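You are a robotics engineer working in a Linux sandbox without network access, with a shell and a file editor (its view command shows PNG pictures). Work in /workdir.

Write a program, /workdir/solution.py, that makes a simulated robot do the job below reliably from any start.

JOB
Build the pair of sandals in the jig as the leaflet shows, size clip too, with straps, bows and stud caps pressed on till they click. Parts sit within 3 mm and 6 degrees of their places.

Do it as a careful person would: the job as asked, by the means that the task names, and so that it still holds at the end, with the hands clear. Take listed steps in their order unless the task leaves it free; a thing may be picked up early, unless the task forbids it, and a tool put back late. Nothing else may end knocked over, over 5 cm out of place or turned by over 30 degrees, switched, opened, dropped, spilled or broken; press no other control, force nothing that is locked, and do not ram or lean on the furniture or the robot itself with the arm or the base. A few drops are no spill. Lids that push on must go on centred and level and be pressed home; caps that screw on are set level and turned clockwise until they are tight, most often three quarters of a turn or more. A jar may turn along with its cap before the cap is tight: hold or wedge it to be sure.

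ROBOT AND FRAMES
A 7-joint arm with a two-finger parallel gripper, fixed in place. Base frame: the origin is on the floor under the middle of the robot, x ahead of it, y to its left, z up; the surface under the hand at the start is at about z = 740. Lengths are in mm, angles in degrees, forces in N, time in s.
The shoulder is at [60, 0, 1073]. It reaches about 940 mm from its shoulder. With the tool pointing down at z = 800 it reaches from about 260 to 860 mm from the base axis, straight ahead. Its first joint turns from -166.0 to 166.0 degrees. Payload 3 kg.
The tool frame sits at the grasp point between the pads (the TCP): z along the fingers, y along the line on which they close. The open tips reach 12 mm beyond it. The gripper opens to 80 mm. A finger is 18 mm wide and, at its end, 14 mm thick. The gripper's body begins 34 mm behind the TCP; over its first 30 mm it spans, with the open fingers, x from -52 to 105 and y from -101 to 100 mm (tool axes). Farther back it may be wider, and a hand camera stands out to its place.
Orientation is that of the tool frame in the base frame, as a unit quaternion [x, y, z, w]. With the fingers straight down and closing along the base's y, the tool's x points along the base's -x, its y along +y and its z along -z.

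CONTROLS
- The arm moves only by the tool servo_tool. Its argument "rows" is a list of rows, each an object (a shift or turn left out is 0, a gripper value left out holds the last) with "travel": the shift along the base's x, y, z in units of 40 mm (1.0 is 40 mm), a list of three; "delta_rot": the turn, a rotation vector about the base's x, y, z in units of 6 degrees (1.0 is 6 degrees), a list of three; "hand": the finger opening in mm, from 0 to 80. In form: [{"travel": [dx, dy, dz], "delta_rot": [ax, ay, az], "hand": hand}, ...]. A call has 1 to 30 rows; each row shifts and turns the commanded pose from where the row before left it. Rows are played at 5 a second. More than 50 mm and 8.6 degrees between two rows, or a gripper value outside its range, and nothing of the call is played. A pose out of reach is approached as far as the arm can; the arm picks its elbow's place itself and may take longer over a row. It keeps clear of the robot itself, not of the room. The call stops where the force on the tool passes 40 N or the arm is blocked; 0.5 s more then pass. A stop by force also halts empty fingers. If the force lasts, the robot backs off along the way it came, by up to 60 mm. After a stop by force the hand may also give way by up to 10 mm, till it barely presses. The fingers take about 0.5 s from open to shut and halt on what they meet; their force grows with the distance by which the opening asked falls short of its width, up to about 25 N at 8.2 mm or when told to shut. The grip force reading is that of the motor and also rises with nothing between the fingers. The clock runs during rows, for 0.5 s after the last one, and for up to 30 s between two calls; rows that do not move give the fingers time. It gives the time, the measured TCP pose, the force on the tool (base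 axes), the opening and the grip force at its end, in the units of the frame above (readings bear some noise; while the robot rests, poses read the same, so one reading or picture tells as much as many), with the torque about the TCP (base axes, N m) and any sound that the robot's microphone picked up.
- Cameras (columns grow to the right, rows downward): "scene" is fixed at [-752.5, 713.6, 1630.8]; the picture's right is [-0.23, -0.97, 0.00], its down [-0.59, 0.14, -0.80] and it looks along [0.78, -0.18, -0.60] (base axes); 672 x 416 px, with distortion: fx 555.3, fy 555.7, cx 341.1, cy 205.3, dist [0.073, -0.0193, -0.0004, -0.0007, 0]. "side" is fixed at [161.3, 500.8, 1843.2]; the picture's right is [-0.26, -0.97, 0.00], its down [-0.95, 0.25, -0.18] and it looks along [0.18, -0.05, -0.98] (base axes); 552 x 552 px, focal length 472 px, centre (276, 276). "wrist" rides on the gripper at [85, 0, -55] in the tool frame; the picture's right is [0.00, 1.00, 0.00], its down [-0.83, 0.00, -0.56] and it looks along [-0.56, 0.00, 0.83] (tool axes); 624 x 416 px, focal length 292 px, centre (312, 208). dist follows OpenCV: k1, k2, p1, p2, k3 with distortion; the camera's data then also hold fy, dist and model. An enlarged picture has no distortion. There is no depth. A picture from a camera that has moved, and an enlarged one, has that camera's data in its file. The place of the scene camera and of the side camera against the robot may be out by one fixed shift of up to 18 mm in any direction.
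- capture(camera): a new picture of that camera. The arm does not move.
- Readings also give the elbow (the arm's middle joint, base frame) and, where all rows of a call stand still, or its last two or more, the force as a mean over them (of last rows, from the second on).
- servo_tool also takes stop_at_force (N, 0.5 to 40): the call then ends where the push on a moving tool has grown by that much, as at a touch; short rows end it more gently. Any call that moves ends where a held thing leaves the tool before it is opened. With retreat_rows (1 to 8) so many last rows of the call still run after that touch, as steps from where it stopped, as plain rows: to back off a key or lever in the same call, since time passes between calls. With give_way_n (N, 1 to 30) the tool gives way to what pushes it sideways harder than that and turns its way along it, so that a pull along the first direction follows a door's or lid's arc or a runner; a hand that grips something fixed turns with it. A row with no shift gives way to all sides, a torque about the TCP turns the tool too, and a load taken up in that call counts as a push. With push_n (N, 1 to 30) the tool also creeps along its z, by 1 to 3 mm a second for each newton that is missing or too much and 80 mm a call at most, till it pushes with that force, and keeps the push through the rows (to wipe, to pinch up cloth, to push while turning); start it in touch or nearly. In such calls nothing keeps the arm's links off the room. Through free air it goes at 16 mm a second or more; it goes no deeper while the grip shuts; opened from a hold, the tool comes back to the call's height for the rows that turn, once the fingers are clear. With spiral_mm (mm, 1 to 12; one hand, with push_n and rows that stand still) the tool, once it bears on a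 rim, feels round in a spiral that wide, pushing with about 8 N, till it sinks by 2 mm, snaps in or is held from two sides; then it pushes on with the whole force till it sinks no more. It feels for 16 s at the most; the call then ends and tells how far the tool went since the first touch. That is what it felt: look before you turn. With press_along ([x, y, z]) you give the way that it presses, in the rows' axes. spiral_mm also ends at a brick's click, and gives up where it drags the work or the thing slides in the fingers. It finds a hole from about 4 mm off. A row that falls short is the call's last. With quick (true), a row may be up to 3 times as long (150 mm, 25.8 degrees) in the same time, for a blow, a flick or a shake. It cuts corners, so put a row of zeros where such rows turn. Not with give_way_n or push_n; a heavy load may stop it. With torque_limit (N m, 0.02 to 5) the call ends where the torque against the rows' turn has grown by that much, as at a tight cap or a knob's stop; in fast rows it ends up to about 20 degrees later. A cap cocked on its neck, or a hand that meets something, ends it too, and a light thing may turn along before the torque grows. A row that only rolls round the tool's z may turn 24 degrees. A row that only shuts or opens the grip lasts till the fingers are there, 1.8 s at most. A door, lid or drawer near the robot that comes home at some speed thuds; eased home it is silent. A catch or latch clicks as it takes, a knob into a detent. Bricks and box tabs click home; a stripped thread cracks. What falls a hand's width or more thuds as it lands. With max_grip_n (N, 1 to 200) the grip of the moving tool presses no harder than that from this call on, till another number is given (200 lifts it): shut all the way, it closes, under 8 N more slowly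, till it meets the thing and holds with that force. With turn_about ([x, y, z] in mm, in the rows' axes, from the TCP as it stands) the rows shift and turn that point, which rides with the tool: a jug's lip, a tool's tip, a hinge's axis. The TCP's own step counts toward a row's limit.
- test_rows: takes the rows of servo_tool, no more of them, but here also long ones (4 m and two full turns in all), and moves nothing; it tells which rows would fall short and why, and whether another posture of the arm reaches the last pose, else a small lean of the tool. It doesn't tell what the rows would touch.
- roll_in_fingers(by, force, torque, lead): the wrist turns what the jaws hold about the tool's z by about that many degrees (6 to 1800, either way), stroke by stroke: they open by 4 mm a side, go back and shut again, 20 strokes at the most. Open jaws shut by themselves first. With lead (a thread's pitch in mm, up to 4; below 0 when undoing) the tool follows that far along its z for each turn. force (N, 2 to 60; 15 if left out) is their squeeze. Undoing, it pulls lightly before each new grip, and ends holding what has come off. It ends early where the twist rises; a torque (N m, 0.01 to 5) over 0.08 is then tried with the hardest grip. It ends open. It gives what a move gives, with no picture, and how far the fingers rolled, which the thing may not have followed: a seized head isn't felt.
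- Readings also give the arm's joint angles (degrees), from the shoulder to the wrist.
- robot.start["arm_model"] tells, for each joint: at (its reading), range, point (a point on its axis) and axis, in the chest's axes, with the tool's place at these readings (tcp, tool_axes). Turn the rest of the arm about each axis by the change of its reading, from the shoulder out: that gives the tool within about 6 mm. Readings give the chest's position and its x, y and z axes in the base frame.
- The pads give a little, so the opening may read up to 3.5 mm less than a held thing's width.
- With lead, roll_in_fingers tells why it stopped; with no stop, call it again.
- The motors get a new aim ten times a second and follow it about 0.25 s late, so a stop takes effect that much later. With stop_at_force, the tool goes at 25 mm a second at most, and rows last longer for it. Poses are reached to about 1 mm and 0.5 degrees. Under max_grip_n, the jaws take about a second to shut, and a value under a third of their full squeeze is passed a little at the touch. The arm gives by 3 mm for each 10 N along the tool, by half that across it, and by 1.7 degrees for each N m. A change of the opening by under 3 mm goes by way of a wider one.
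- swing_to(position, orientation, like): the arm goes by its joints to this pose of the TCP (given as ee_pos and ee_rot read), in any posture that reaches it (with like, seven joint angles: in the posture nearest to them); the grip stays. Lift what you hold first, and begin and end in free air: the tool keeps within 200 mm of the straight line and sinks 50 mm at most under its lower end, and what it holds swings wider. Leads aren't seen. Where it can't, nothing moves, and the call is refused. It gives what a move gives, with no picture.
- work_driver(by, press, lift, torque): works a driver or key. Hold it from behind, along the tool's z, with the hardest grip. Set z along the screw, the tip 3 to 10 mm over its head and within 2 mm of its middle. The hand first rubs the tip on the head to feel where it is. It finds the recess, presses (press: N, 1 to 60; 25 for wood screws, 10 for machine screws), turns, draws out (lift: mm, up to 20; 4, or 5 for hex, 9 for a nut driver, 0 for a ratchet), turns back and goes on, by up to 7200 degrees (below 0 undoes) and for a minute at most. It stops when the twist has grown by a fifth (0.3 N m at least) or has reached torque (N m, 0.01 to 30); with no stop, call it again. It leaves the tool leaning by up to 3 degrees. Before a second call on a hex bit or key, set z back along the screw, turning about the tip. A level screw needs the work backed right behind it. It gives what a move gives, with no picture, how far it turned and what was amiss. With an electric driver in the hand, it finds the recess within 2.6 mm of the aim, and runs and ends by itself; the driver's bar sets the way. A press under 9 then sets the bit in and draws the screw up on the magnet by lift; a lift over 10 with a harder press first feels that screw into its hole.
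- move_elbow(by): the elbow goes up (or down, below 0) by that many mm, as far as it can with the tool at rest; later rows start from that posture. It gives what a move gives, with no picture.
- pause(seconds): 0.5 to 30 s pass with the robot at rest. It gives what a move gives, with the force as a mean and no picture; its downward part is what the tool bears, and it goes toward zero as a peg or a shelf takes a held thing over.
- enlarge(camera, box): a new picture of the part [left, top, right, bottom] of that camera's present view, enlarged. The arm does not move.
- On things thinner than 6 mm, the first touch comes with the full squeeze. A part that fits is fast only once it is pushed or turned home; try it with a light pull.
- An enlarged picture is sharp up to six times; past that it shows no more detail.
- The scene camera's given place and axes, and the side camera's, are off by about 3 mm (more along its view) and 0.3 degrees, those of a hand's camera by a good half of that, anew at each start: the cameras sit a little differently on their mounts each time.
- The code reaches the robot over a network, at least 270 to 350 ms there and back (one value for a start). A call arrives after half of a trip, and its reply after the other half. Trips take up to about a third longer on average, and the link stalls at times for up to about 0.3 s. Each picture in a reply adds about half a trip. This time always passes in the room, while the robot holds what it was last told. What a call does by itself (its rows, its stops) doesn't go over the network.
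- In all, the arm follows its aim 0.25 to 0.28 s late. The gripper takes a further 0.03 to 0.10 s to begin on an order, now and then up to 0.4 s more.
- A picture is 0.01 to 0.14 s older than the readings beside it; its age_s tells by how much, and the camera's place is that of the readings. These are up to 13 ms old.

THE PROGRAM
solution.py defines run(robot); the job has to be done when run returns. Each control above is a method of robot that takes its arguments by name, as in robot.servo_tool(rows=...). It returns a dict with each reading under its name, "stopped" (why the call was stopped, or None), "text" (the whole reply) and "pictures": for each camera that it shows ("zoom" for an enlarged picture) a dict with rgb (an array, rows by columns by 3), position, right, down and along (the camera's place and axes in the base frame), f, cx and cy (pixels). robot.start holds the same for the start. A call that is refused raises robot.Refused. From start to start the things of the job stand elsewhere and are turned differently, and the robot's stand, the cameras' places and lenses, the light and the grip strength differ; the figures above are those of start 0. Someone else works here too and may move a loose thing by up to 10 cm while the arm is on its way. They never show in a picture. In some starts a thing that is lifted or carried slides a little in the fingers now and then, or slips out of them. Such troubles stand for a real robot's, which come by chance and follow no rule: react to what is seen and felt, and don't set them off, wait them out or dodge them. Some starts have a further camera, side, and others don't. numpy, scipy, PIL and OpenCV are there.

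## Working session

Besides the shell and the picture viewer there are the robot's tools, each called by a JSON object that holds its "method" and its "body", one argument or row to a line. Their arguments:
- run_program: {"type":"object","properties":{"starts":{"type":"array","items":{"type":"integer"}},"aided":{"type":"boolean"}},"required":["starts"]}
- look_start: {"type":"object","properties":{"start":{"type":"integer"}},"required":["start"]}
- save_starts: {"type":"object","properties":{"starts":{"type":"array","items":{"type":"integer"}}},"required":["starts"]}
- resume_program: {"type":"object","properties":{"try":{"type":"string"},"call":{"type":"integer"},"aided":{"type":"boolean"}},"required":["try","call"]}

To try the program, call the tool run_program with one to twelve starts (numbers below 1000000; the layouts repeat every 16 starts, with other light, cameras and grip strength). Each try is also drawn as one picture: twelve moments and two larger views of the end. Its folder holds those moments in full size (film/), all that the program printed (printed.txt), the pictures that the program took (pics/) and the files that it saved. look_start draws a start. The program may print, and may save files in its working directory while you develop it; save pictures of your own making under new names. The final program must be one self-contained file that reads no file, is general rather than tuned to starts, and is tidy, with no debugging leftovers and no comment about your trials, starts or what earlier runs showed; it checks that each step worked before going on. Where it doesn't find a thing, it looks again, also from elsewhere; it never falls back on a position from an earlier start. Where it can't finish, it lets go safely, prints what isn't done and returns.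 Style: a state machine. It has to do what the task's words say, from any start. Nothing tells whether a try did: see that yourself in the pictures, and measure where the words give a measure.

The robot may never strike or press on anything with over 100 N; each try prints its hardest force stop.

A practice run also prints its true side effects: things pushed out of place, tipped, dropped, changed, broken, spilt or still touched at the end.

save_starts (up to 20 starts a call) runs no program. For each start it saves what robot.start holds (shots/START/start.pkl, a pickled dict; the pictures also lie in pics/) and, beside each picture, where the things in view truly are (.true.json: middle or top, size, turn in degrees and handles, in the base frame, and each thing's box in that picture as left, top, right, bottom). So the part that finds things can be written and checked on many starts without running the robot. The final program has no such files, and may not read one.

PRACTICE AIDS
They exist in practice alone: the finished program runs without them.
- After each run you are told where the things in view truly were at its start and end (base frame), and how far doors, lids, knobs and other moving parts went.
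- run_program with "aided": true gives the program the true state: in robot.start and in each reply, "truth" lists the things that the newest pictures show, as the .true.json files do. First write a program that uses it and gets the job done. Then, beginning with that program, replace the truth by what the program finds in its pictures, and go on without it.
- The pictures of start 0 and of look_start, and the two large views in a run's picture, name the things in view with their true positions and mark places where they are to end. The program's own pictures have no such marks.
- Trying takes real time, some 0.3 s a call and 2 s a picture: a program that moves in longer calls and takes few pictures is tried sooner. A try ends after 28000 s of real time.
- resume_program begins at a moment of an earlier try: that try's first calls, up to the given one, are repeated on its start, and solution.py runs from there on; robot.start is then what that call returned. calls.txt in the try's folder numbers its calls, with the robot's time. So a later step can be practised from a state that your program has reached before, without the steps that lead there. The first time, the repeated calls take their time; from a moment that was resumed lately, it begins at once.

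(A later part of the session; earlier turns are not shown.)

```bash
cd /workdir && cat src/b_vision.py
```

```text
# ---------------------------------------------------------------- pictures

CAMERA = pose((85, 0, -55), np.array([(0, 1, 0), unit(np.array([-125., 0, -85])), unit(np.array([-85., 0, 125]))]).T)


class Eye:
    """What is learnt about the hand camera: how it sits on its mount, and how the table looks to it."""

    def __init__(self):
        self.mount = np.eye(4)
        self.table_colour = None


class View:
    """One picture of the hand camera."""

    def __init__(self, picture, eye, opening):
        self.rgb, self.eye, self.opening, self.focal = picture['rgb'], eye, opening, picture['f']
        self.size = np.array(self.rgb.shape[1::-1])
        self.middle = np.array([picture['cx'], picture['cy']]) - .5
        self.given = pose(picture['position'], np.array([picture[k] for k in ('right', 'down', 'along')]).T)
        self.tool = self.given @ inv(CAMERA)
        self.layers = {}

    @property
    def camera(self):
        return self.given @ self.eye.mount

    def project(self, points):
        camera = self.camera
        local = (points - camera[:3, 3]) @ camera[:3, :3]
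        return local[..., :2] / np.maximum(local[..., 2:], 5) * self.focal + self.middle

    def grain(self, point):
        """Millimetres for each pixel at a point."""
        camera = self.camera
        return max((point - camera[:3, 3]) @ camera[:3, 2], 20) / self.focal

    def on_level(self, pixels, z):
        """Where the rays through the pixels meet a level plane."""
        camera = self.camera
        rays = np.insert((np.asarray(pixels, float) - self.middle) / self.focal, 2, 1, axis=-1) @ camera[:3, :3].T
        return camera[:3, 3] + rays * (z - camera[2, 3]) / np.minimum(rays[..., 2:], -.05)

    def cover(self, solids):
        """The mask of what the solids hide."""
        mask, to_camera = np.zeros(self.rgb.shape[:2], np.uint8), inv(self.camera)
        for solid in solids:
            local = apply(to_camera, solid)
            ahead = local[:, 2] > 10
            if not ahead.all():
                front, back = local[ahead][:, None], local[~ahead]
                cuts = front + (back - front) * (front[..., 2:] - 10) / (front - back)[..., 2:]
                local = np.vstack([local[ahead], *cuts])
            if len(local):
                pixels = np.round((local[:, :2] / local[:, 2:] * self.focal + self.middle) * 16)
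                cv2.fillConvexPoly(mask, cv2.convexHull(pixels.astype(np.int32)), 1, shift=4)
        return mask

    def clear_of(self, solids=(), fingers=True):
        """The mask of where neither the fingers nor the solids are in the way."""
        hand = [apply(self.tool, solid) for solid in finger_solids(self.opening)] if fingers else []
        mask = 1 - cv2.dilate(self.cover(hand + list(solids)), np.ones((7, 7), np.uint8))
        mask[:3], mask[-3:], mask[:, :3], mask[:, -3:] = 0, 0, 0, 0
        return mask

    def layer(self, name):
        """A picture that is worked out from this one: the likeness to a colour, or one of its sources."""
        if name not in self.layers:
            self.layers[name] = self.make_layer(name)
        return self.layers[name]

    def make_layer(self, name):
        if name == 'open':
            return self.clear_of()
        if name == 'balanced':
            return cv2.GaussianBlur((self.rgb / self.eye.table_colour).astype(np.float32), (0, 0), .7) + .05
        red, green, blue = cv2.split(self.layer('balanced'))
        if name == 'lightness':
            return np.log(red + green)
        a, b = np.log(red / green), np.log(blue / green)
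        margins = {
            'table': lambda: [(.11 - abs(b - a + .01)) / .03, (.07 - abs(a + b)) / .03, (green - .5) / .1],
            'teal': lambda: [(-.17 - a) / .05, (-.09 - a - b) / .05, (b + .08) / .05, (green - .45) / .1],
            'white': lambda: [(b - a - .1 * green + .025) / .03, (a + .16) / .03, (green - .45) / .1,
                              (.1 - a - b) / .04],
            'cork': lambda: [(a - b - .2) / .08, (.16 - abs(1.4 * a + b)) / .06],
            'rose': lambda: [(a + b - .11) / .05, (a - .05) / .04, (.42 - a) / .08],
            'magenta': lambda: [(a + b - .5) / .12, (b - .08) / .06],
            'gold': lambda: [(-.22 - b - 1.6 * a) / .1, (a + .12) / .05],
            'black': lambda: [(.43 + .5 * np.clip(b - a, -.4, .1) + 2 * np.clip(b - a - .1, 0, .2) - green) / .08,
                              (red + blue - 2 * green + .06) / .03],
        }[name]()
        margin = np.minimum.reduce(margins)
        if name == 'black':
            thin_lines = cv2.morphologyEx(self.layer('lightness'), cv2.MORPH_BLACKHAT, np.ones((7, 7), np.uint8))
            margin = np.maximum(margin, (thin_lines - .3) / .1)
        return np.clip(.5 + .5 * margin, 0, 1)

    def spots(self, colour, grain):
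        """The mask of a colour, less the areas that are too broad for a part of that colour."""
        def disc(size):
            return cv2.getStructuringElement(cv2.MORPH_RECT, (int(size / grain) | 1,) * 2)

        if colour == 'pit':
            dark = cv2.morphologyEx(self.layer('lightness'), cv2.MORPH_BLACKHAT, disc(9)) > .4
            _, labels, stats, _ = cv2.connectedComponentsWithStats(dark.astype(np.uint8))
            small = (stats[:, 2:4].max(1) * grain < 18) & (stats[:, 4] * grain ** 2 > 6)
            return (small[labels] & dark).astype(np.uint8)
        mask = (self.layer(colour) > .5).astype(np.uint8)
        broad = cv2.morphologyEx(mask, cv2.MORPH_OPEN, disc(30 if colour in ('black', 'gold') else 200),
                                 borderType=cv2.BORDER_CONSTANT, borderValue=0)
        return mask & (1 - cv2.dilate(broad, disc(6)))


def sample(image, pixels, smooth=True):
    """The values of an image at pixel places of any shape; zero outside it."""
    flat = pixels.reshape(-1, 2).astype(np.float32)
    padded = np.resize(flat, (len(flat) // 512 + 1, 512, 2))
    values = cv2.remap(image, padded, None, cv2.INTER_LINEAR if smooth else cv2.INTER_NEAREST)
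    return values.reshape((-1,) + image.shape[2:])[:len(flat)].reshape(pixels.shape[:-1] + image.shape[2:])


# ---------------------------------------------------------------- fitting outlines

SHINY = ('gold', 'magenta')
Edges = namedtuple('Edges', 'points normals offsets found trust')
Match = namedtuple('Match', 'score shape frame')


def dots_along(view, starts, ends, outward, count):
    """Evenly spaced points on edges, their pixels, their outward normals in the picture and their edge's number."""
    first, last = view.project(starts), view.project(ends)
    length = norm(last - first, axis=1) + 1e-9
    total = np.cumsum(length)
    spacing = max(1.5, length.sum() / count)
    at = np.arange(spacing / 2, length.sum(), spacing)
    edge = np.searchsorted(total, at).clip(0, len(total) - 1)
    points = ends[edge] + (starts - ends)[edge] * ((total[edge] - at) / length[edge])[:, None]
    pixels = view.project(points)
    normals = unit(last - first)[edge, ::-1] * (1, -1)
    normals *= np.sign(dot(normals, view.project(points + .1 * outward[edge]) - pixels))[:, None]
    return points, pixels, normals, edge


def find_edges(view, pixels, normals, reach, colour, sheen):
    """How far along each normal the colour ends, and whether it does. It may pale over a breadth of sheen pixels."""
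    step = max(.5, reach / 14)
    lag = int(round(2 / step)) or 1
    count = int(reach / step) + 1
    along = np.arange(-count - lag, count + lag + 1) * step
    places = pixels[:, None] + normals[:, None] * along[:, None]
    layer = view.layer('lightness' if colour == 'pit' else colour)
    likeness = [sample(layer, places - normals[:, None] * inward) for inward in np.linspace(0, sheen, 4 if sheen else 1)]
    drop = np.clip(np.max(likeness, 0)[:, :-2 * lag] - likeness[0][:, 2 * lag:], 0, .6)
    tint = sample(view.layer('balanced'), places) + 1e-3
    tint = tint / tint.sum(-1, keepdims=True) if colour in SHINY else tint ** 2
    slope = norm(ndimage.gaussian_filter1d(tint, max(.7 / step, .6), axis=1, order=1), axis=-1)[:, lag:-lag]
    along = along[lag:-lag]
    strength = drop * slope
    best = (strength ** .5 * np.exp(-.7 * (along / reach) ** 2))[:, 1:-1].argmax(1) + 1
    before, peak, after = (strength[np.arange(len(best)), best + k] for k in (-1, 0, 1))
    between = np.clip(.5 * (before - after) / np.minimum(before - 2 * peak + after, -1e-9), -1, 1)
    return along[best] + step * between, drop[np.arange(len(best)), best] > .25


def trace(shape, frame, view, clear, reach):
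    """Compares a shape's outline, and the rims on its top, with a picture."""
    eye = apply(inv(frame), view.camera[:3, 3])
    sight = unit(eye - shape.creases[:, 0])
    facing = dot(shape.creases[:, 2:], sight[:, None])
    outline = facing[:, 0] * facing[:, 1] < 0
    if len(shape.brinks):
        outline &= shape.creases[:, :2, 2].min(1) > 0
    brinks = shape.brinks[dot(shape.brinks[:, 2], unit(eye - shape.brinks[:, 0])) > .1]
    rims = shape.rims[unit(eye - shape.rims[:, 0]) @ shape.rim_face > .2]
    creases, squareness = shape.creases[outline], facing[outline].max(1)
    glossy = np.clip((squareness - .15) / .2, .1, 1) if shape.colour == 'black' else np.ones(len(creases))
    groups = [(creases, unit(creases[:, 2] + creases[:, 3]), glossy, shape.colour, True),
              (rims, rims[:, 2], np.full(len(rims), 1.5), shape.rim_colour, False),
              (brinks, brinks[:, 2], np.full(len(brinks), .4), 'pit', False)]
    grain = view.grain(shape.middle(frame))
    reach = max(2., reach / grain)
    parts = [Edges(np.zeros((0, 3)), np.zeros((0, 2)), np.zeros(0), np.zeros(0, bool), np.zeros(0))]
    for edges, outward, trust, colour, is_outline in groups:
        if not len(edges):
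            continue
        points, pixels, normals, edge = dots_along(view, apply(frame, edges[:, 0]), apply(frame, edges[:, 1]),
                                                   outward @ frame[:3, :3].T, 200 + 20 * len(shape.solids))
        keep = sample(clear, pixels, False) > 0
        if is_outline and keep.any():
            body = view.cover(shape.placed(frame))
            keep &= (sample(body, pixels + 1.6 * normals, False) | sample(body, pixels + 3 * normals, False)) == 0
        if keep.any():
            offsets, found = find_edges(view, pixels[keep], normals[keep], reach, colour, 2.4 / grain * (colour in SHINY))
            parts.append(Edges(points[keep], normals[keep], offsets, found, trust[edge[keep]]))
    return Edges(*map(np.concatenate, zip(*parts)))


def edge_slopes(view, edges, pivot):
    """How each edge point moves along its normal, in pixels, for a shift and for a turn about the pivot."""
    camera = view.camera
    local = (edges.points - camera[:3, 3]) @ camera[:3, :3]
    depth = local[:, 2:]
    slope = np.c_[edges.normals, -dot(edges.normals, local[:, :2] / depth)] * view.focal / depth @ camera[:3, :3].T
    return np.c_[slope, np.radians(np.cross(edges.points - pivot, slope))]


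def robust_step(slopes, misses, weights, scale, stiffness, gone):
    """One least-squares step that discounts outliers and is drawn back toward the start."""
    step = np.zeros(slopes.shape[1])
    for widening in (2, 1, 1):
        w = weights / (1 + ((misses - slopes @ step) / (scale * widening)) ** 2)
        step = np.linalg.solve(slopes.T * w @ slopes + np.diag(stiffness), slopes.T @ (w * misses) - stiffness * gone)
    return step


def refine(shape, frame, views, spread, reach=4., clear=None, axes=np.eye(3)):
    """Fits a pose to pictures. spread is how far it may be off, along and about the given axes."""
    clear = clear or [view.layer('open') for view in views]
    stiffness, gone = 1 / np.square(np.array(spread, float)), np.zeros(6)
    both = np.kron(np.eye(2), axes)
    score = 0.
    for span in [*reach * .6 ** np.arange(max(1, np.log(reach / .7) / .51)), .8, .8]:
        pivot, rows = shape.middle(frame), []
        for view, mask in zip(views, clear):
            edges, grain = trace(shape, frame, view, mask, span), view.grain(pivot)
            noise = np.full(len(edges.trust), .12 + .3 * grain)
            share = edges.trust * min(1, 40 / max(len(noise), 1))
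            rows.append((edge_slopes(view, edges, pivot) @ both * grain, edges.offsets * grain, edges.found, share, noise))
        slopes, misses, found, share, noise = map(np.concatenate, zip(*rows))
        if found.sum() < 8:
            return Match(0., shape, frame)
        step = robust_step(slopes, misses, found * share / noise ** 2, np.maximum(noise, span / 4), stiffness, gone)
        gone += step
        move = both @ step
        frame = pose(move[:3]) @ about(pivot, turn(*move[3:])) @ frame
        agrees = found * np.exp(-.5 * ((misses - slopes @ step) / (2 * noise)) ** 2)
        score = agrees @ share / (share.sum() + 2)
    return Match(score, shape, frame)


def shading(match, views):
    """How well the faces that are turned up are the bright ones in the pictures, from -1 to 1."""
    shape, agreement = match.shape, []
    for view in views:
        eye = apply(inv(match.frame), view.camera[:3, 3])
        rays = shape.fine_skin - eye
        nearest, upness = np.full(len(rays), np.inf), np.zeros(len(rays))
        for planes in shape.planes:
            closing = rays @ planes[:, :3].T
            reach = -(planes[:, :3] @ eye + planes[:, 3]) / closing
            enters, leaves = np.where(closing < 0, reach, 0), np.where(closing > 0, reach, np.inf)
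            hit = enters.max(1) < np.minimum(leaves.min(1), nearest)
            nearest[hit], upness[hit] = enters[hit].max(1), planes[enters[hit].argmax(1), :3] @ match.frame[2, :3]
        lightness = sample(view.layer('lightness'), view.project(apply(match.frame, shape.fine_skin)))
        agreement.append(unit(upness - upness.mean()) @ unit(lightness - lightness.mean()))
    return np.mean(agreement)


def calibrate(eye, jig, views):
    """Fits the jig's pose and the camera's place on its mount to pictures of the jig."""
    stiffness = 1 / np.square([30, 30, 30, .2, .2, 10, 4, 4, 4, .5, .5, .5])
    gone = np.zeros(12)
    for span in (8, 5, 3, 2, 1, 1, 1):
        rows = []
        for view in views:
            edges, grain = trace(JIG, jig, view, view.layer('open'), span), view.grain(jig[:3, 3])
            camera = view.camera
            own = -edge_slopes(view, edges, camera[:3, 3]) @ np.kron(np.eye(2), camera[:3, :3])
            slopes = np.c_[edge_slopes(view, edges, jig[:3, 3]), own] * grain
            rows.append((slopes, edges.offsets * grain, edges.found / (.15 + .3 * grain) ** 2))
        step = robust_step(*map(np.concatenate, zip(*rows)), span / 4, stiffness, gone)
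        gone += step
        jig = pose(step[:3]) @ about(jig[:3, 3], turn(*step[3:6])) @ jig
        eye.mount = eye.mount @ pose(step[6:9]) @ turn(*step[9:])
    return jig


# ---------------------------------------------------------------- finding things

LEVEL = (20, 20, 4, .2, .2, 30)
FREE = (20, 20, 10, 20, 20, 30)


def find_jig(view, table):
    """The best match for the jig in one picture, or None."""
    mask = cv2.morphologyEx((view.layer('teal') > .5).astype(np.uint8), cv2.MORPH_OPEN, np.ones((3, 3), np.uint8))
    matches = []
    for contour in cv2.findContours(mask, cv2.RETR_EXTERNAL, cv2.CHAIN_APPROX_SIMPLE)[0]:
        plan = view.on_level(contour[:, 0], table + JIG_TOP)[:, :2]
        (x, y), sides, angle = cv2.minAreaRect(plan.astype(np.float32))
        if min(sides) > .7 * JIG_HALF and 1.3 * JIG_HALF < max(sides) < 3 * JIG_HALF:
            matches += [refine(JIG, shift(x, y, table) @ turn(z=angle + quarter), [view], (30, 30, 20, .1, .1, 10), 10)
                        for quarter in range(0, 360, 90)]
    return max(matches, key=lambda match: match.score, default=None)


class Search:
    """Looks for parts in a set of pictures, in whatever way they lie."""

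    def __init__(self, views, bench, known=()):
        self.views, self.bench, self.table, self.known = views, bench, bench.table, known
        self.masks, self.fields, self.clears = {}, {}, {}

    def clear(self, view):
        if view not in self.clears:
            self.clears[view] = view.clear_of([*self.known, *self.bench.screens])
        return self.clears[view]

    def mask(self, view, colour):
        if (view, colour) not in self.masks:
            grain = view.grain(view.on_level(view.size / 2, self.table + 20))
            self.masks[view, colour] = view.spots(colour, grain) & self.clear(view)
        return self.masks[view, colour]

    def field(self, view, colour):
        """For each pixel: how far the colour is, that distance's slopes, and whether the pixel is in the clear."""
        if (view, colour) not in self.fields:
            clear = self.clear(view)
            gap = cv2.distanceTransform(clear & (1 - self.mask(view, colour)), cv2.DIST_L2, 5)
            down, right = np.gradient(cv2.GaussianBlur(gap, (0, 0), 1))
            self.fields[view, colour] = np.dstack([gap, right, down, clear])
        return self.fields[view, colour]

    def seeing(self, point):
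        views = [view for view in self.views if sample(self.clear(view), view.project(point), False)]
        return sorted(views, key=lambda view: norm(view.camera[:3, 3] - point))[:4]

    def seeds(self, shape):
        """Places where the pictures agree on a patch of the shape's colour and size, the strongest first."""
        bench = self.bench
        x, y = bench.x[::2, ::2], bench.y[::2, ::2]
        pitted = len(shape.probes) > 1
        blur = .35 * shape.radius / (2 * bench.CELL)
        lifts = (10, 28) if shape.side else (6, 22, 40) if shape.small else (22, 40)
        places = np.array([apply(bench.jig, np.dstack([x, y, np.full_like(x, lift)])) for lift in lifts])
        shown, seen = np.zeros((2,) + places.shape[:3], np.float32)
        for view in self.views:
            pixels = view.project(places)
            mask = self.mask(view, shape.colour) & bench.backdrop(view)
            shown += sample(widen(mask, 2) & self.mask(view, 'pit') if pitted else mask, pixels, False)
            seen += sample(self.clear(view), pixels, False)
        share = shown / np.maximum(seen, 1) * bench.usable[::2, ::2] * (abs(x) < bench.WORK_HALF)
        patch = np.array([cv2.GaussianBlur(level, (0, 0), 1.2 if pitted else blur) for level in share])
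        if pitted:
            patch = self.pattern_of(np.tanh(patch / .08), shape.probes[-1][1][::4] - shape.centre)
        level, patch = patch.argmax(0), patch.max(0)
        peaks = (patch == ndimage.maximum_filter(patch, int(2 * blur) | 3)) & (patch > (.5 if pitted else .1))
        rows, columns = np.nonzero(peaks)
        order = np.argsort(-patch[rows, columns])[:24]
        return places[level[rows, columns], rows, columns][order]

    def pattern_of(self, levels, points):
        """For each cell, how well the plans show all the points round it, in their best turn."""
        best = np.zeros_like(levels)
        for turned in apply(turn(z=np.arange(0, 360, 10)), points):
            cells = np.round(turned[:, 1::-1] / (2 * self.bench.CELL)).astype(int)
            best = np.maximum(best, sum(np.roll(levels, -cell, (1, 2)) for cell in cells) / len(cells))
        return best

    def draw_in(self, shape, frames, views, spread):
        """Pulls many guesses at once into the shape's colour; gives them and how far off they remain."""
        stiffness = 1 / np.square(np.array(spread, float))
        for slack in (12, 8, 6, 4, 3, 2, 2, 1.5, 1.5):
            pivots = shape.middle(frames)
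            matrix, pull = np.tile(np.diag(stiffness + .02), (len(frames), 1, 1)), np.zeros((len(frames), 6))
            cost, count = np.full(len(frames), 12.), np.full(len(frames), 3.)
            for colour, probes in shape.probes:
                points = apply(frames, probes)
                for view in views:
                    camera = view.camera
                    pixels = view.project(points)
                    field = sample(self.field(view, colour), pixels)
                    gap = field[..., 0] * view.grain(pivots.mean(0))
                    slope = np.dstack([field[..., 1:3], -dot(field[..., 1:3], pixels - view.middle) / view.focal])
                    slope = slope @ camera[:3, :3].T
                    slope = np.dstack([slope, np.radians(np.cross(points - pivots[:, None], slope))])
                    weighted = np.swapaxes(slope / (1 + (gap[..., None] / slack) ** 2), 1, 2)
                    matrix += weighted @ slope
                    pull -= (weighted @ gap[..., None])[..., 0]
                    cost += np.minimum(gap, 4).sum(1)
                    count += field[..., 3].sum(1)
            step = np.linalg.solve(matrix, pull[..., None])[..., 0]
            step[:, 3:5] *= spread[3] > 1
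            frames = pose(step[:, :3]) @ about(pivots, turn(*step[:, 3:].T)) @ frames
        return frames, cost / count + np.maximum(self.table - 3 - shape.bottom(frames), 0) * .1

    def guesses(self, shape, seed):
        """The shape in each of its ways to rest, turned all round, at a seed."""
        frames = []
        for rest in shape.rests:
            upright = abs(rest[2, 2]) > .99
            turns = np.arange(0, 360 / (len(shape.twins) if upright else 1), 30 if shape.small else 20)
            turned = turn(z=turns) @ rest
            turned = pose(seed - shape.middle(turned)) @ turned
            frames.append(shift(z=np.maximum(self.table - shape.bottom(turned), 0)) @ turned)
        return np.concatenate(frames)

    def match(self, shape, seed, tries):
        """The pose of the shape, near a seed, that fits the pictures best."""
        best, views = Match(0., shape, np.eye(4)), self.seeing(seed)
        if not views:
            return best
        clear = [self.clear(view) for view in views]
        frames = self.guesses(shape, seed)
        for spread, handicap in ((LEVEL, 0), (FREE, .12 if shape.small else .04)):
            frames, costs = self.draw_in(shape, frames, views, spread)
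            costs += np.linspace(0, .05, len(costs))
            tried = []
            for k in np.argsort(costs):
                if len(tried) == tries or costs[k] > min(2.2, costs.min() + .5):
                    break
                if all(shape.apart(frames[k], other)[1] > 14 for other in tried):
                    tried.append(frames[k])
                    found = refine(shape, frames[k], views, spread, 3, clear)
                    score = found.score - handicap - self.unrest(found)
                    if shape.colour == 'gold' and score > .2:
                        score += .4 * (shading(found, views) - .4)
                    if score > best.score:
                        best = found._replace(score=score)
        return best

    def unrest(self, match):
        """A handicap for a match that is sunk into the table or, if it is small, hovers."""
        lift = match.shape.bottom(match.frame) - self.table
        gap = abs(lift - np.array([0, JIG_TOP, self.bench.RACK_TOP])).min() if match.shape.small else -lift
        slack = .7 + min(view.grain(match.frame[:3, 3]) for view in self.views)
        return 1 if lift < -4 else .08 * np.clip(gap - slack, 0, 2)

    def find(self, shapes, tries):
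        """Matches for shapes of one colour all over the bench, the best first, no two in one place."""
        matches = [self.match(shape, seed, tries) for seed in self.seeds(shapes[0]) for shape in shapes]
        kept = []
        for match in sorted(matches, key=lambda match: -match.score):
            if match.score > .3 and not any(overlap(match, other) for other in kept):
                kept.append(match)
        return kept


def overlap(one, other):
    """Whether two matches claim the same thing."""
    gap = norm(one.shape.middle(one.frame) - other.shape.middle(other.frame))
    return gap < min(.45 * (one.shape.radius + other.shape.radius), 30)
```

```bash
cd /workdir && cat src/c_plan.py
```

```text
# ---------------------------------------------------------------- the bench

@dataclass(eq=False)
class Part:
    shape: Shape
    frame: np.ndarray
    sure: bool = False
    clicked: bool = False
    hemmed_in: bool = False
    failures: int = 0

    @property
    def middle(self):
        return self.shape.middle(self.frame)

    @property
    def solids(self):
        return self.shape.placed(self.frame)


def solids_of(parts):
    return [solid for part in parts for solid in part.solids]


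def widen(image, cells):
    return cv2.dilate(image, cv2.getStructuringElement(cv2.MORPH_ELLIPSE, (2 * cells + 1,) * 2))


class Bench:
    """A plan of the table round the jig: where it is bare, and how high its fixtures stand."""

    CELL = 2.
    CORNER = np.array([-700., -400.])
    CELLS = (475, 700)
    WORK_HALF = 530.
    RACK_TOP, PEG_TOP, UNKNOWN_TOP = 20., 45., 110.
    PEG = (-84., -34., 0.)
    LEAFLET_HALF, LEAFLET_DEPTH, LEAFLET_TOP, LEAFLET_SLOPE = 211., 260., 275., 2.2

    def __init__(self, jig):
        self.jig, self.table = jig, jig[2, 3]
        self.to_jig = inv(jig)
        row, column = np.indices(self.CELLS, np.float32)
        self.x, self.y = column * self.CELL + self.CORNER[0], row * self.CELL + self.CORNER[1]
        self.fixed = np.where(self.y > 170, self.LEAFLET_TOP, self.UNKNOWN_TOP).astype(np.float32)
        self.bare, self.top, self.usable = np.zeros((3,) + self.CELLS, np.uint8)
        self.leaflet, self.screens, self.pegs = None, [], []

    def cells(self, points):
        return (apply(self.to_jig, points)[..., :2] - self.CORNER) / self.CELL

    def may_hold(self, points):
        return sample(self.usable, self.cells(points), False) > 0

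    def backdrop(self, view):
        """The mask of where a picture has the table behind it."""
        coarse = np.dstack(np.meshgrid(*(np.arange(1.5, size, 4) for size in view.size)))
        mask = sample(self.top, self.cells(view.on_level(coarse, self.table)), False)
        return cv2.resize(cv2.erode(mask, np.ones((3, 3), np.uint8)), view.size, interpolation=cv2.INTER_NEAREST)

    def bears(self, part):
        """Whether a part could rest so: on the table, or over something that stands on it."""
        cells = self.cells(apply(part.frame, part.shape.probes[0][1]))
        afloat = part.shape.bottom(part.frame) > self.table + 10 and sample(self.bare, cells, False).mean() > .8
        return self.may_hold(part.middle) and not afloat

    def stamp(self, heights, solids):
        for solid in solids:
            corners = self.cells(solid)
            low = np.maximum(corners.min(0).astype(int) - 1, 0)
            patch = heights[low[1]:max(int(corners[:, 1].max()) + 2, 0), low[0]:max(int(corners[:, 0].max()) + 2, 0)]
            if patch.size:
                top = np.zeros_like(patch)
                cv2.fillConvexPoly(top, cv2.convexHull(np.round((corners - low) * 16).astype(np.int32)),
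                                   float(apply(self.to_jig, solid)[:, 2].max()), shift=4)
                np.maximum(patch, top, out=patch)
        return heights

    def footprint(self, solids, cells=0):
        return widen(self.stamp(np.zeros(self.CELLS, np.float32), solids), cells) > 0

    def shown(self, views, colour, z=0., where=...):
        """How many pictures show the colour at each cell, at a height, and how many show the cell at all."""
        x, y = self.x[where], self.y[where]
        places = apply(self.jig, np.stack([x, y, np.full_like(x, z)], -1))
        shown, seen = np.zeros((2,) + x.shape, np.float32)
        for view in views:
            pixels = view.project(places)
            clear = sample(view.layer('open'), pixels, False)
            shown += clear * (sample(view.layer(colour), pixels, False) > .5)
            seen += clear
        return shown, seen

    def chart_table(self, views):
        """Finds the table's extent and the leaflet on it."""
        shown, seen = self.shown(views, 'table')
        self.bare = cv2.morphologyEx((shown > 0).astype(np.uint8), cv2.MORPH_OPEN, np.ones((3, 3), np.uint8))
        broad = cv2.morphologyEx((shown > .6 * seen).astype(np.uint8), cv2.MORPH_OPEN, np.ones((11, 11), np.uint8))
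        self.top = top = np.zeros_like(self.bare)
        if broad.any():
            cv2.fillConvexPoly(top, cv2.convexHull(cv2.findNonZero(broad)), 1)
        paper = (self.shown(views, 'white', 4)[0] - shown) / np.maximum(seen, 1) * widen(top, 4)
        self.chart_leaflet(paper)
        self.usable = widen(top, 2) & (True if self.leaflet is None else self.leaflet == 0)

    def chart_leaflet(self, paper):
        """Finds the leaflet, which stands like a tent, by the long edge along which paper meets the table."""
        def local(x, y, angle):
            c, s = np.cos(np.radians(angle)), np.sin(np.radians(angle))
            return c * x + s * y, c * y - s * x

        x, y = np.meshgrid(np.arange(-130, 131) * self.CELL, np.arange(-60, 61) * self.CELL)
        best = (.45, None, None)
        for angle in np.arange(-24, 24.1, 1.5):
            along, behind = local(x, y, angle)
            sheet = (abs(along) < self.LEAFLET_HALF) & (behind > 0)
            pattern = (abs(along) < self.LEAFLET_HALF + 30) * (abs(behind) < 14) * np.where(sheet, 1., -1.)
            score = cv2.filter2D(paper, -1, pattern / abs(pattern).sum(), borderType=cv2.BORDER_CONSTANT)
            score *= (self.y > JIG_HALF) & (self.y < 330)
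            if score.max() > best[0]:
                best = (score.max(), score.argmax(), angle)
        _, cell, angle = best
        if cell is None:
            return
        x, y = self.x.flat[cell], self.y.flat[cell]
        along, behind = local(self.x - x, self.y - y, angle)
        inside = (abs(along) < self.LEAFLET_HALF + 2) & (behind < self.LEAFLET_DEPTH)
        self.leaflet = (inside * np.clip((behind + 4) * self.LEAFLET_SLOPE, 0, self.LEAFLET_TOP)).astype(np.float32)
        gable = [(0, 0), (self.LEAFLET_DEPTH / 2, self.LEAFLET_TOP), (self.LEAFLET_DEPTH, 0)]
        tent = prism(gable, -self.LEAFLET_HALF, self.LEAFLET_HALF, axis=0)
        self.screens = [apply(self.jig @ shift(x, y) @ turn(z=angle), tent)]

    def chart_fixtures(self, views, parts):
        """Gives a height to all that is neither bare table nor a part."""
        for part in parts:
            lift = part.frame[2, 3] - self.table
            if part.shape is INSTEP_STRAP and part.frame[2, 2] > .95 and lift < 12:
                self.pegs.append(apply(INSTEP_STRAP.twin_nearest(part.frame, self.jig), self.PEG))
        soles = [part for part in parts if part.shape.side]
        racked = [part for part in soles if part.frame[2, 3] > self.table + 16 and not self.on_jig(part)]
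        shown, seen = self.shown(views, 'cork', 12)
        wood = cv2.morphologyEx((shown > .7 * seen).astype(np.uint8), cv2.MORPH_CLOSE, np.ones((13, 13), np.uint8))
        wood = cv2.morphologyEx(wood, cv2.MORPH_OPEN, np.ones((3, 3), np.uint8)) > 0
        wood &= ~self.footprint(solids_of(soles), 3)
        wood |= self.footprint(solids_of(racked), 3)
        wood &= ~self.footprint(JIG.placed(self.jig), 2)
        heights = self.stamp(wood * np.float32(self.RACK_TOP), JIG.placed(self.jig))
        self.stamp(heights, [prism(circle(8, *peg[:2]), self.table + self.PEG_TOP) for peg in self.pegs])
        if self.leaflet is not None:
            heights = np.maximum(heights, self.leaflet)
        unknown = (self.usable > 0) & (self.bare == 0) & (widen(heights, 4) == 0) & ~self.footprint(solids_of(parts), 4)
        unknown &= cv2.erode(self.usable, np.ones((9, 9), np.uint8)) > 0
        unknown = cv2.morphologyEx(unknown.astype(np.uint8), cv2.MORPH_OPEN, np.ones((3, 3), np.uint8)) > 0
        for z in np.arange(5, (self.LEAFLET_TOP if self.leaflet is None else self.UNKNOWN_TOP) + 10, 10):
            heights[unknown] = z
            unknown[unknown] = self.shown(views, 'table', z, unknown)[0] == 0
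        self.fixed = heights

    def near_jig(self, part):
        return abs(apply(self.to_jig, part.middle)[:2]).max() < JIG_HALF + 75

    def on_jig(self, part):
        return (abs(apply(self.to_jig @ part.frame, part.shape.corners)[:, :2]).max(1) < JIG_HALF - 4).any()


BODY_SKIN = skin(HAND_SOLIDS, 13)
FOREARM_SKIN = skin(FOREARM_SOLIDS, 20)
HAND_CORNERS = np.vstack(HAND_SOLIDS)
FINGER_SKIN = skin(finger_solids(0)[:2], 4.5)


class Terrain:
    """The heights of the fixtures and of some parts, and how the hand stands to them."""

    BODY_GAP = 4.

    def __init__(self, bench, arm, parts):
        self.bench, self.arm = bench, arm
        self.exact = bench.stamp(bench.fixed.copy(), solids_of(parts))
        self.tight, self.roomy, self.wide = (widen(self.exact, cells) for cells in (1, 4, 10))

    def depth(self, heights, frames, points):
        """How deep the deepest of the points lies under the surface, for each frame."""
        depths = [np.zeros(0)]
        for first in range(0, len(frames), 200):
            local = apply(self.bench.to_jig @ frames[first:first + 200], points)
            cells = (local[..., :2] - Bench.CORNER) / Bench.CELL
            depths.append((sample(heights, cells, False) - local[..., 2]).max(1))
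        return np.concatenate(depths)

    @staticmethod
    def fingers(*openings):
        return np.vstack(mirrored([FINGER_SKIN + (0, opening / 2, 0) for opening in openings], (1, -1, 1)))

    def forearm_depth(self, tools):
        return self.depth(self.wide, self.arm.posture(tools).wrist, FOREARM_SKIN)

    def lift_to_grip(self, tools, hold):
        """How far each tool pose must rise for the fingers to work freely, and for them to have room to spare."""
        fingers = self.fingers(hold.width + 7, hold.opening + 1)
        body = np.maximum(self.depth(self.roomy, tools, BODY_SKIN), self.forearm_depth(tools)) + self.BODY_GAP
        return (np.maximum(self.depth(self.tight, tools, fingers) + hold.gap, body),
                np.maximum(self.depth(self.roomy, tools, fingers) + hold.gap, body + 6))

    def lift_to_pass(self, tools, load=None):
        """How far each tool pose must rise to pass well over everything."""
        points = [BODY_SKIN, self.fingers(10, 45, 80)] + ([] if load is None else [load])
        depth = self.depth(np.maximum(self.wide, 38), tools, np.vstack(points))
        return np.maximum(depth, self.forearm_depth(tools)) + 18

    def hides(self, point, eyes):
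        """Whether something stands between a point and each eye."""
        rays = point + unit(eyes - point)[:, None] * np.arange(8, 160, 4.)[:, None]
        return (sample(self.exact, self.bench.cells(rays), False) > rays[..., 2] - self.bench.table).any(1)

    def free_spots(self, radius, shoulder):
        """Places on the bare table, in easy reach, with room round them."""
        bench = self.bench
        room = cv2.distanceTransform(bench.usable & (self.exact == 0), cv2.DIST_L2, 5) * Bench.CELL
        base = apply(bench.to_jig, shoulder)
        reach = np.hypot(bench.x - base[0], bench.y - base[1])
        merit = np.minimum(room, radius + 35) - .2 * np.maximum(abs(reach - 560) - 70, 0) - .02 * abs(bench.x)
        merit -= .5 * np.maximum(180 - np.maximum(abs(bench.x), abs(bench.y)), 0)
        merit[(room < min(radius, 38) + 6) | (abs(bench.x) > 430)] = -np.inf
        spots = []
        while len(spots) < 6 and np.isfinite(merit.max()):
            x, y = bench.x.flat[merit.argmax()], bench.y.flat[merit.argmax()]
            spots.append(apply(bench.jig, (x, y, 0)))
            merit[np.hypot(bench.x - x, bench.y - y) < 90] = -np.inf
        return spots


# ---------------------------------------------------------------- reach and grips

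Posture = namedtuple('Posture', 'wrist span flex twist roll')


class Arm:
    """Which tool poses the arm takes with ease, elbow up and wrist not flipped."""

    UPPER, FORE, WRIST_OFFSET, HAND = 326.6, 392.8, 88., 207.

    def __init__(self, start):
        model = start['arm_model']
        self.shoulder = np.array(start['chest position']) + np.array(model['point'][0]) @ np.array(start['chest axes'])
        self.roll_range = np.array(model['range'][6])

    def bearing(self, point):
        offset = point - self.shoulder
        return np.degrees(np.arctan2(offset[..., 1], offset[..., 0]))

    def polar(self, tools):
        """Bearing, radius, height, lean about two level axes, and the spin within the wrist's range."""
        place = tools[..., :3, 3]
        bearing = self.bearing(place)
        local = turn(z=-bearing) @ tools
        lean_x, lean_y, _ = np.moveaxis(tipping(-UP, local[..., :3, 2]), -1, 0)
        level = turn(-lean_x, -lean_y) @ local
        spin = wrap(np.degrees(np.arctan2(-level[..., 1, 0], -level[..., 0, 0])), -180 - self.roll_range.mean())
        return np.array([bearing, norm((place - self.shoulder)[..., :2], axis=-1), place[..., 2], lean_x, lean_y, spin])

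    def posture(self, tools):
        """For each pose: the frame of the forearm's end, its distance from the shoulder and the wrist's angles."""
        axis, back = tools[..., :3, 2], -tools[..., :3, 0]
        flange = tools[..., :3, 3] - self.HAND * axis - self.shoulder
        forearm = outward = unit(flange * (1, 1, 0))
        for _ in range(4):
            hinge = unit(np.cross(forearm, axis))
            hinge = hinge * np.sign(dot(hinge, np.cross(UP, outward)))[..., None]
            offset = np.cross(axis, hinge)
            wrist = flange - self.WRIST_OFFSET * offset
            span, outward = norm(wrist, axis=-1), unit(wrist * (1, 1, 0))
            bend = np.arccos(np.clip((self.FORE ** 2 + span ** 2 - self.UPPER ** 2) / (2 * self.FORE * span), -1, 1))
            slope = (np.arcsin(wrist[..., 2] / span) - bend - np.radians(12.1))[..., None]
            forearm = outward * np.cos(slope) + UP * np.sin(slope)
        flex = np.degrees(np.arctan2(dot(forearm, offset), dot(forearm, axis)))
        twist = np.degrees(np.arccos(np.clip(dot(hinge, np.cross(UP, outward)), -1, 1)))
        roll = np.degrees(np.arctan2(dot(np.cross(offset, back), axis), dot(offset, back)))
        frame = pose(wrist + self.shoulder, np.stack([forearm, hinge, np.cross(forearm, hinge)], -1))
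        return Posture(frame, span, flex, twist, roll)

    def strain(self, tools):
        """A cost for each pose; infinite where it is out of reach."""
        wrist, span, flex, twist, roll = self.posture(tools)
        spin, middle = self.polar(tools)[5], self.roll_range.mean()
        roll = wrap(roll, -spin - 180)
        spare = np.ptp(self.roll_range) / 2 - np.maximum(abs(roll - middle), abs(spin + middle))
        possible = ((span < 716) & (norm(wrist[..., :2, 3] - self.shoulder[:2], axis=-1) > 180)
                    & (norm(tools[..., :2, 3], axis=-1) > 280) & (flex > 8) & (flex < 165) & (twist < 80) & (spare > 12))
        cost = ((np.maximum(span - 680, 0) / 14) ** 2 + (twist / 60) ** 2 + (np.maximum(25 - flex, 0) / 8) ** 2
                + (np.maximum(40 - spare, 0) / 14) ** 2 + abs(roll) / 120)
        return np.where(possible, cost, np.inf)

    def sweep(self, start, end):
        """Poses from one to the other, round the shoulder, rolling the way that the wrist allows."""
        ends = self.polar(start), self.polar(end)
        change = ends[1] - ends[0]
        change[0] = wrap(change[0])
        length = norm([np.radians(change[0]) * max(ends[0][1], ends[1][1]), change[1], change[2]])
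        angle = abs(change[0] + change[5]) + norm(change[3:5])
        share = np.linspace(0, 1, int(max(length / 36, angle / 7)) + 2)
        bearing, radius, z, lean_x, lean_y, spin = (ends[0] + np.outer(share, change)).T
        return (shift(*self.shoulder[:2]) @ turn(z=bearing) @ shift(radius, 0, z) @ turn(lean_x, lean_y)
                @ turn(z=spin) @ DOWN)


def way_out(tools):
    """The direction nearest to straight up in which the fingers can leave what lies between them."""
    closing = tools[..., :3, 1]
    return unit(UP - closing * closing[..., 2:])


def lean_cost(tools):
    lean = np.degrees(np.arccos(np.clip(-tools[..., 2, 2], -1, 1)))
    return np.where((lean < 72) & (abs(tools[..., 2, 1]) < .7), (lean / 25) ** 2, np.inf)


Grip = namedtuple('Grip', 'cost hold tool grasp')
Grip.__doc__ = 'A way to pick a part: the tool pose in the base frame, and in the frame of the part.'


class Planner:
    """Chooses how to grip a part so that it can be seated, at once or after laying it down."""

    DETOUR = 14.

    def __init__(self, terrain, shape, seat, accept):
        self.arm, self.terrain, self.shape, self.seat, self.accept = terrain.arm, terrain, shape, seat, accept
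        self.overtravel = shift(z=0 if shape.side else -2)
        self.numbers, flip, pitch, aside = grid(range(len(shape.holds)), (0, 180), range(-180, 180, 5), (0, -4, 4))
        points, spins = (np.array([getattr(hold, key) for hold in shape.holds]) for key in ('point', 'spin'))
        self.grasps = (pose(points[self.numbers]) @ turn(z=spins[self.numbers] + flip) @ DOWN @ turn(y=pitch)
                       @ shift(aside, 0, -4))

    @cached_property
    def seating(self):
        """The costs, grasps and holds with which the part can be pressed home."""
        costs, _, grasps = self.fit(self.overtravel @ self.seat, self.grasps, self.numbers)
        able = np.isfinite(costs) & np.array([hold.seats for hold in self.shape.holds])[self.numbers]
        return costs[able], grasps[able], self.numbers[able]

    def fit(self, frame, grasps, numbers):
        """Backs each grasp off till the hand is free of its surroundings; gives costs, tool poses and grasps."""
        twins = (frame @ self.shape.twins)[:, None]
        tools = twins @ grasps
        costs = self.arm.strain(tools) + lean_cost(tools)
        for number, hold in enumerate(self.shape.holds):
            chosen = np.isfinite(costs) & (numbers == number)
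            some = tools[chosen]
            lift, comfort = (np.maximum(need, 0) for need in self.terrain.lift_to_grip(some, hold))
            way = way_out(some)
            tools[chosen] = pose(way * (lift / way[:, 2])[:, None]) @ some
            costs[chosen] += np.where(lift < 14, .02 * lift ** 2 + .5 * np.minimum(comfort - lift, 6), np.inf)
        best = costs.argmin(0), np.arange(len(grasps))
        return costs[best], tools[best], (inv(twins) @ tools)[best]

    def firmness(self, grasp, hold):
        """The cost of a grasp in itself: off the middle of the pads, or with the part in the hand's way."""
        x, _, z = apply(inv(grasp), hold.point)
        points = apply(inv(grasp), self.shape.skin)
        across, aside, ahead = abs(points[:, 0]), abs(points[:, 1]), points[:, 2]
        gap = hold.opening / 2 - 2 if hold.skew else hold.width / 2 + 1.5
        in_way = (across < 10) & (ahead < 12.5) & (aside > gap) & (aside < hold.opening / 2 + 19)
        in_way |= (across < 55) & (ahead < -31)
        if z > 11.2 or abs(x) > 7.5 or in_way.any():
            return np.inf
        return hold.cost + .1 * (x ** 2 + (z - 4) ** 2)

    def grips(self, frame, extra, grasps, numbers):
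        costs, tools, grasps = self.fit(frame, grasps, numbers)
        grips = [Grip(cost + self.firmness(grasp, self.shape.holds[number]), self.shape.holds[number], tool, grasp)
                 for cost, tool, grasp, number in zip(costs + extra, tools, grasps, numbers) if np.isfinite(cost)]
        return sorted((grip for grip in grips if np.isfinite(grip.cost)), key=lambda grip: grip.cost)

    def direct_grips(self, frame):
        return self.grips(frame, *self.seating)

    def any_grips(self, frame):
        """Grips that lift the part at all; askew only if there are hardly any others."""
        grips = self.grips(frame, 0, self.grasps, self.numbers)
        for number, hold in enumerate(self.shape.holds if len(grips) < 8 else []):
            own = self.numbers == number
            for skew in hold.skew * np.array([-1, -.5, .5, 1] if hold.skew else []):
                swing = about(hold.point, turn(*skew * frame[2, :3]))
                grips += self.grips(frame, abs(skew) / 4, swing @ self.grasps[own], self.numbers[own])
        return sorted(grips, key=lambda grip: grip.cost)

    def pressing_costs(self, tools, hold, slack):
        """The costs of tool poses that have the part in its seat; infinite where the hand lacks room to press."""
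        lift, comfort = self.terrain.lift_to_grip(self.overtravel @ tools, hold)
        return np.where(lift > slack, np.inf, self.arm.strain(tools) + lean_cost(tools) + .5 * np.clip(comfort, 0, 6))

    def seated_tool(self, grasp, hold, slack):
        """The easiest tool pose that has the part in its seat, or None."""
        tools = self.seat @ self.shape.twins @ grasp
        costs = self.pressing_costs(tools, hold, slack)
        return next((tools[k] for k in np.argsort(costs)[:4] if np.isfinite(costs[k]) and self.accept(tools[k])), None)

    def stops(self):
        """All the ways in which the part could lie on a free piece of table, and their tilts."""
        shape, bench = self.shape, self.terrain.bench
        frames = (turn(z=np.arange(0, 360, 20))[:, None] @ shape.rests).reshape(-1, 4, 4)
        frames = pose(-np.c_[shape.middle(frames)[:, :2], shape.bottom(frames)]) @ frames
        spots = np.reshape(self.terrain.free_spots(shape.radius, self.arm.shoulder), (-1, 3))
        frames = (pose(spots)[:, None] @ frames).reshape(-1, 4, 4)
        frames = frames[(self.terrain.depth(self.terrain.roomy, frames, shape.skin) < 1)
                        & bench.may_hold(apply(frames, shape.probes[0][1])).all(1)]
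        return frames, np.degrees(np.arccos(np.clip(frames[:, 2, 2], -1, 1)))

    def lay_down(self, grips, tilt_now=np.inf):
        """The cheapest grip and tool pose to lay the part where it can be picked for its seat, or more upright."""
        shape = self.shape
        stops, tilts = self.stops()
        if not len(stops) or not grips:
            return np.inf, None, None
        twins = shape.twins[::max(1, len(shape.twins) // 4)]
        errors = (0, -14, 14, -28, 28) if shape in (BOW, CAP, CLIP, HEEL_STRAP) else (0,)
        options = []
        for number, grip in enumerate(grips):
            for error in errors:
                tools = stops[:, None] @ twins @ grip.grasp @ turn(y=error)
                stop, _ = np.nonzero(tools[..., 2, 2] < -.3)
                tools = tools[tools[..., 2, 2] < -.3]
                tools = shift(z=shape.bottom(stops[stop]) - shape.bottom(tools @ inv(grip.grasp))) @ tools
                costs = grip.cost + self.arm.strain(tools) + lean_cost(tools) + (error / 7) ** 2 + tilts[stop] / 3
                good = np.isfinite(costs) & (apply(tools, HAND_CORNERS)[..., 2].min(1) > self.terrain.bench.table + 2)
                options += zip(costs[good], stop[good], [number] * good.sum(), tools[good])
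        best, onward = (np.inf, None, None), {}
        for cost, stop, number, tool in sorted(options, key=lambda option: option[0])[:3000]:
            if cost + 4 >= best[0] or len(onward) >= 40:
                break
            lift = self.terrain.lift_to_grip(tool[None], grips[number].hold)[0][0]
            if lift > 3:
                continue
            if stop not in onward:
                following = self.direct_grips(stops[stop])
                onward[stop] = following[0].cost if following else 60 if tilts[stop] < tilt_now - 30 else np.inf
            if cost + onward[stop] < best[0] - 1 and self.accept(tool) and self.accept(grips[number].tool):
                best = cost + onward[stop], grips[number], shift(z=max(lift - grips[number].hold.gap, 0)) @ tool
        return best

    def choose(self, frame, to_seat):
        """The grip for a part that lies so, and whether it goes to its seat in that grip."""
        direct = self.direct_grips(frame)[:8] if to_seat else []
        direct = next((grip for grip in direct if self.accept(grip.tool)
                       and self.seated_tool(grip.grasp, grip.hold, .5) is not None), None)
        if direct and direct.cost < self.DETOUR + 8:
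            return direct, True
        grips = self.any_grips(frame)
        tilt = np.degrees(np.arccos(np.clip(frame[2, 2], -1, 1))) if to_seat else np.inf
        cost, grip, _ = self.lay_down(grips[::len(grips) // 50 + 1], tilt)
        return (direct, True) if direct and direct.cost < cost + self.DETOUR else (grip, False)
```

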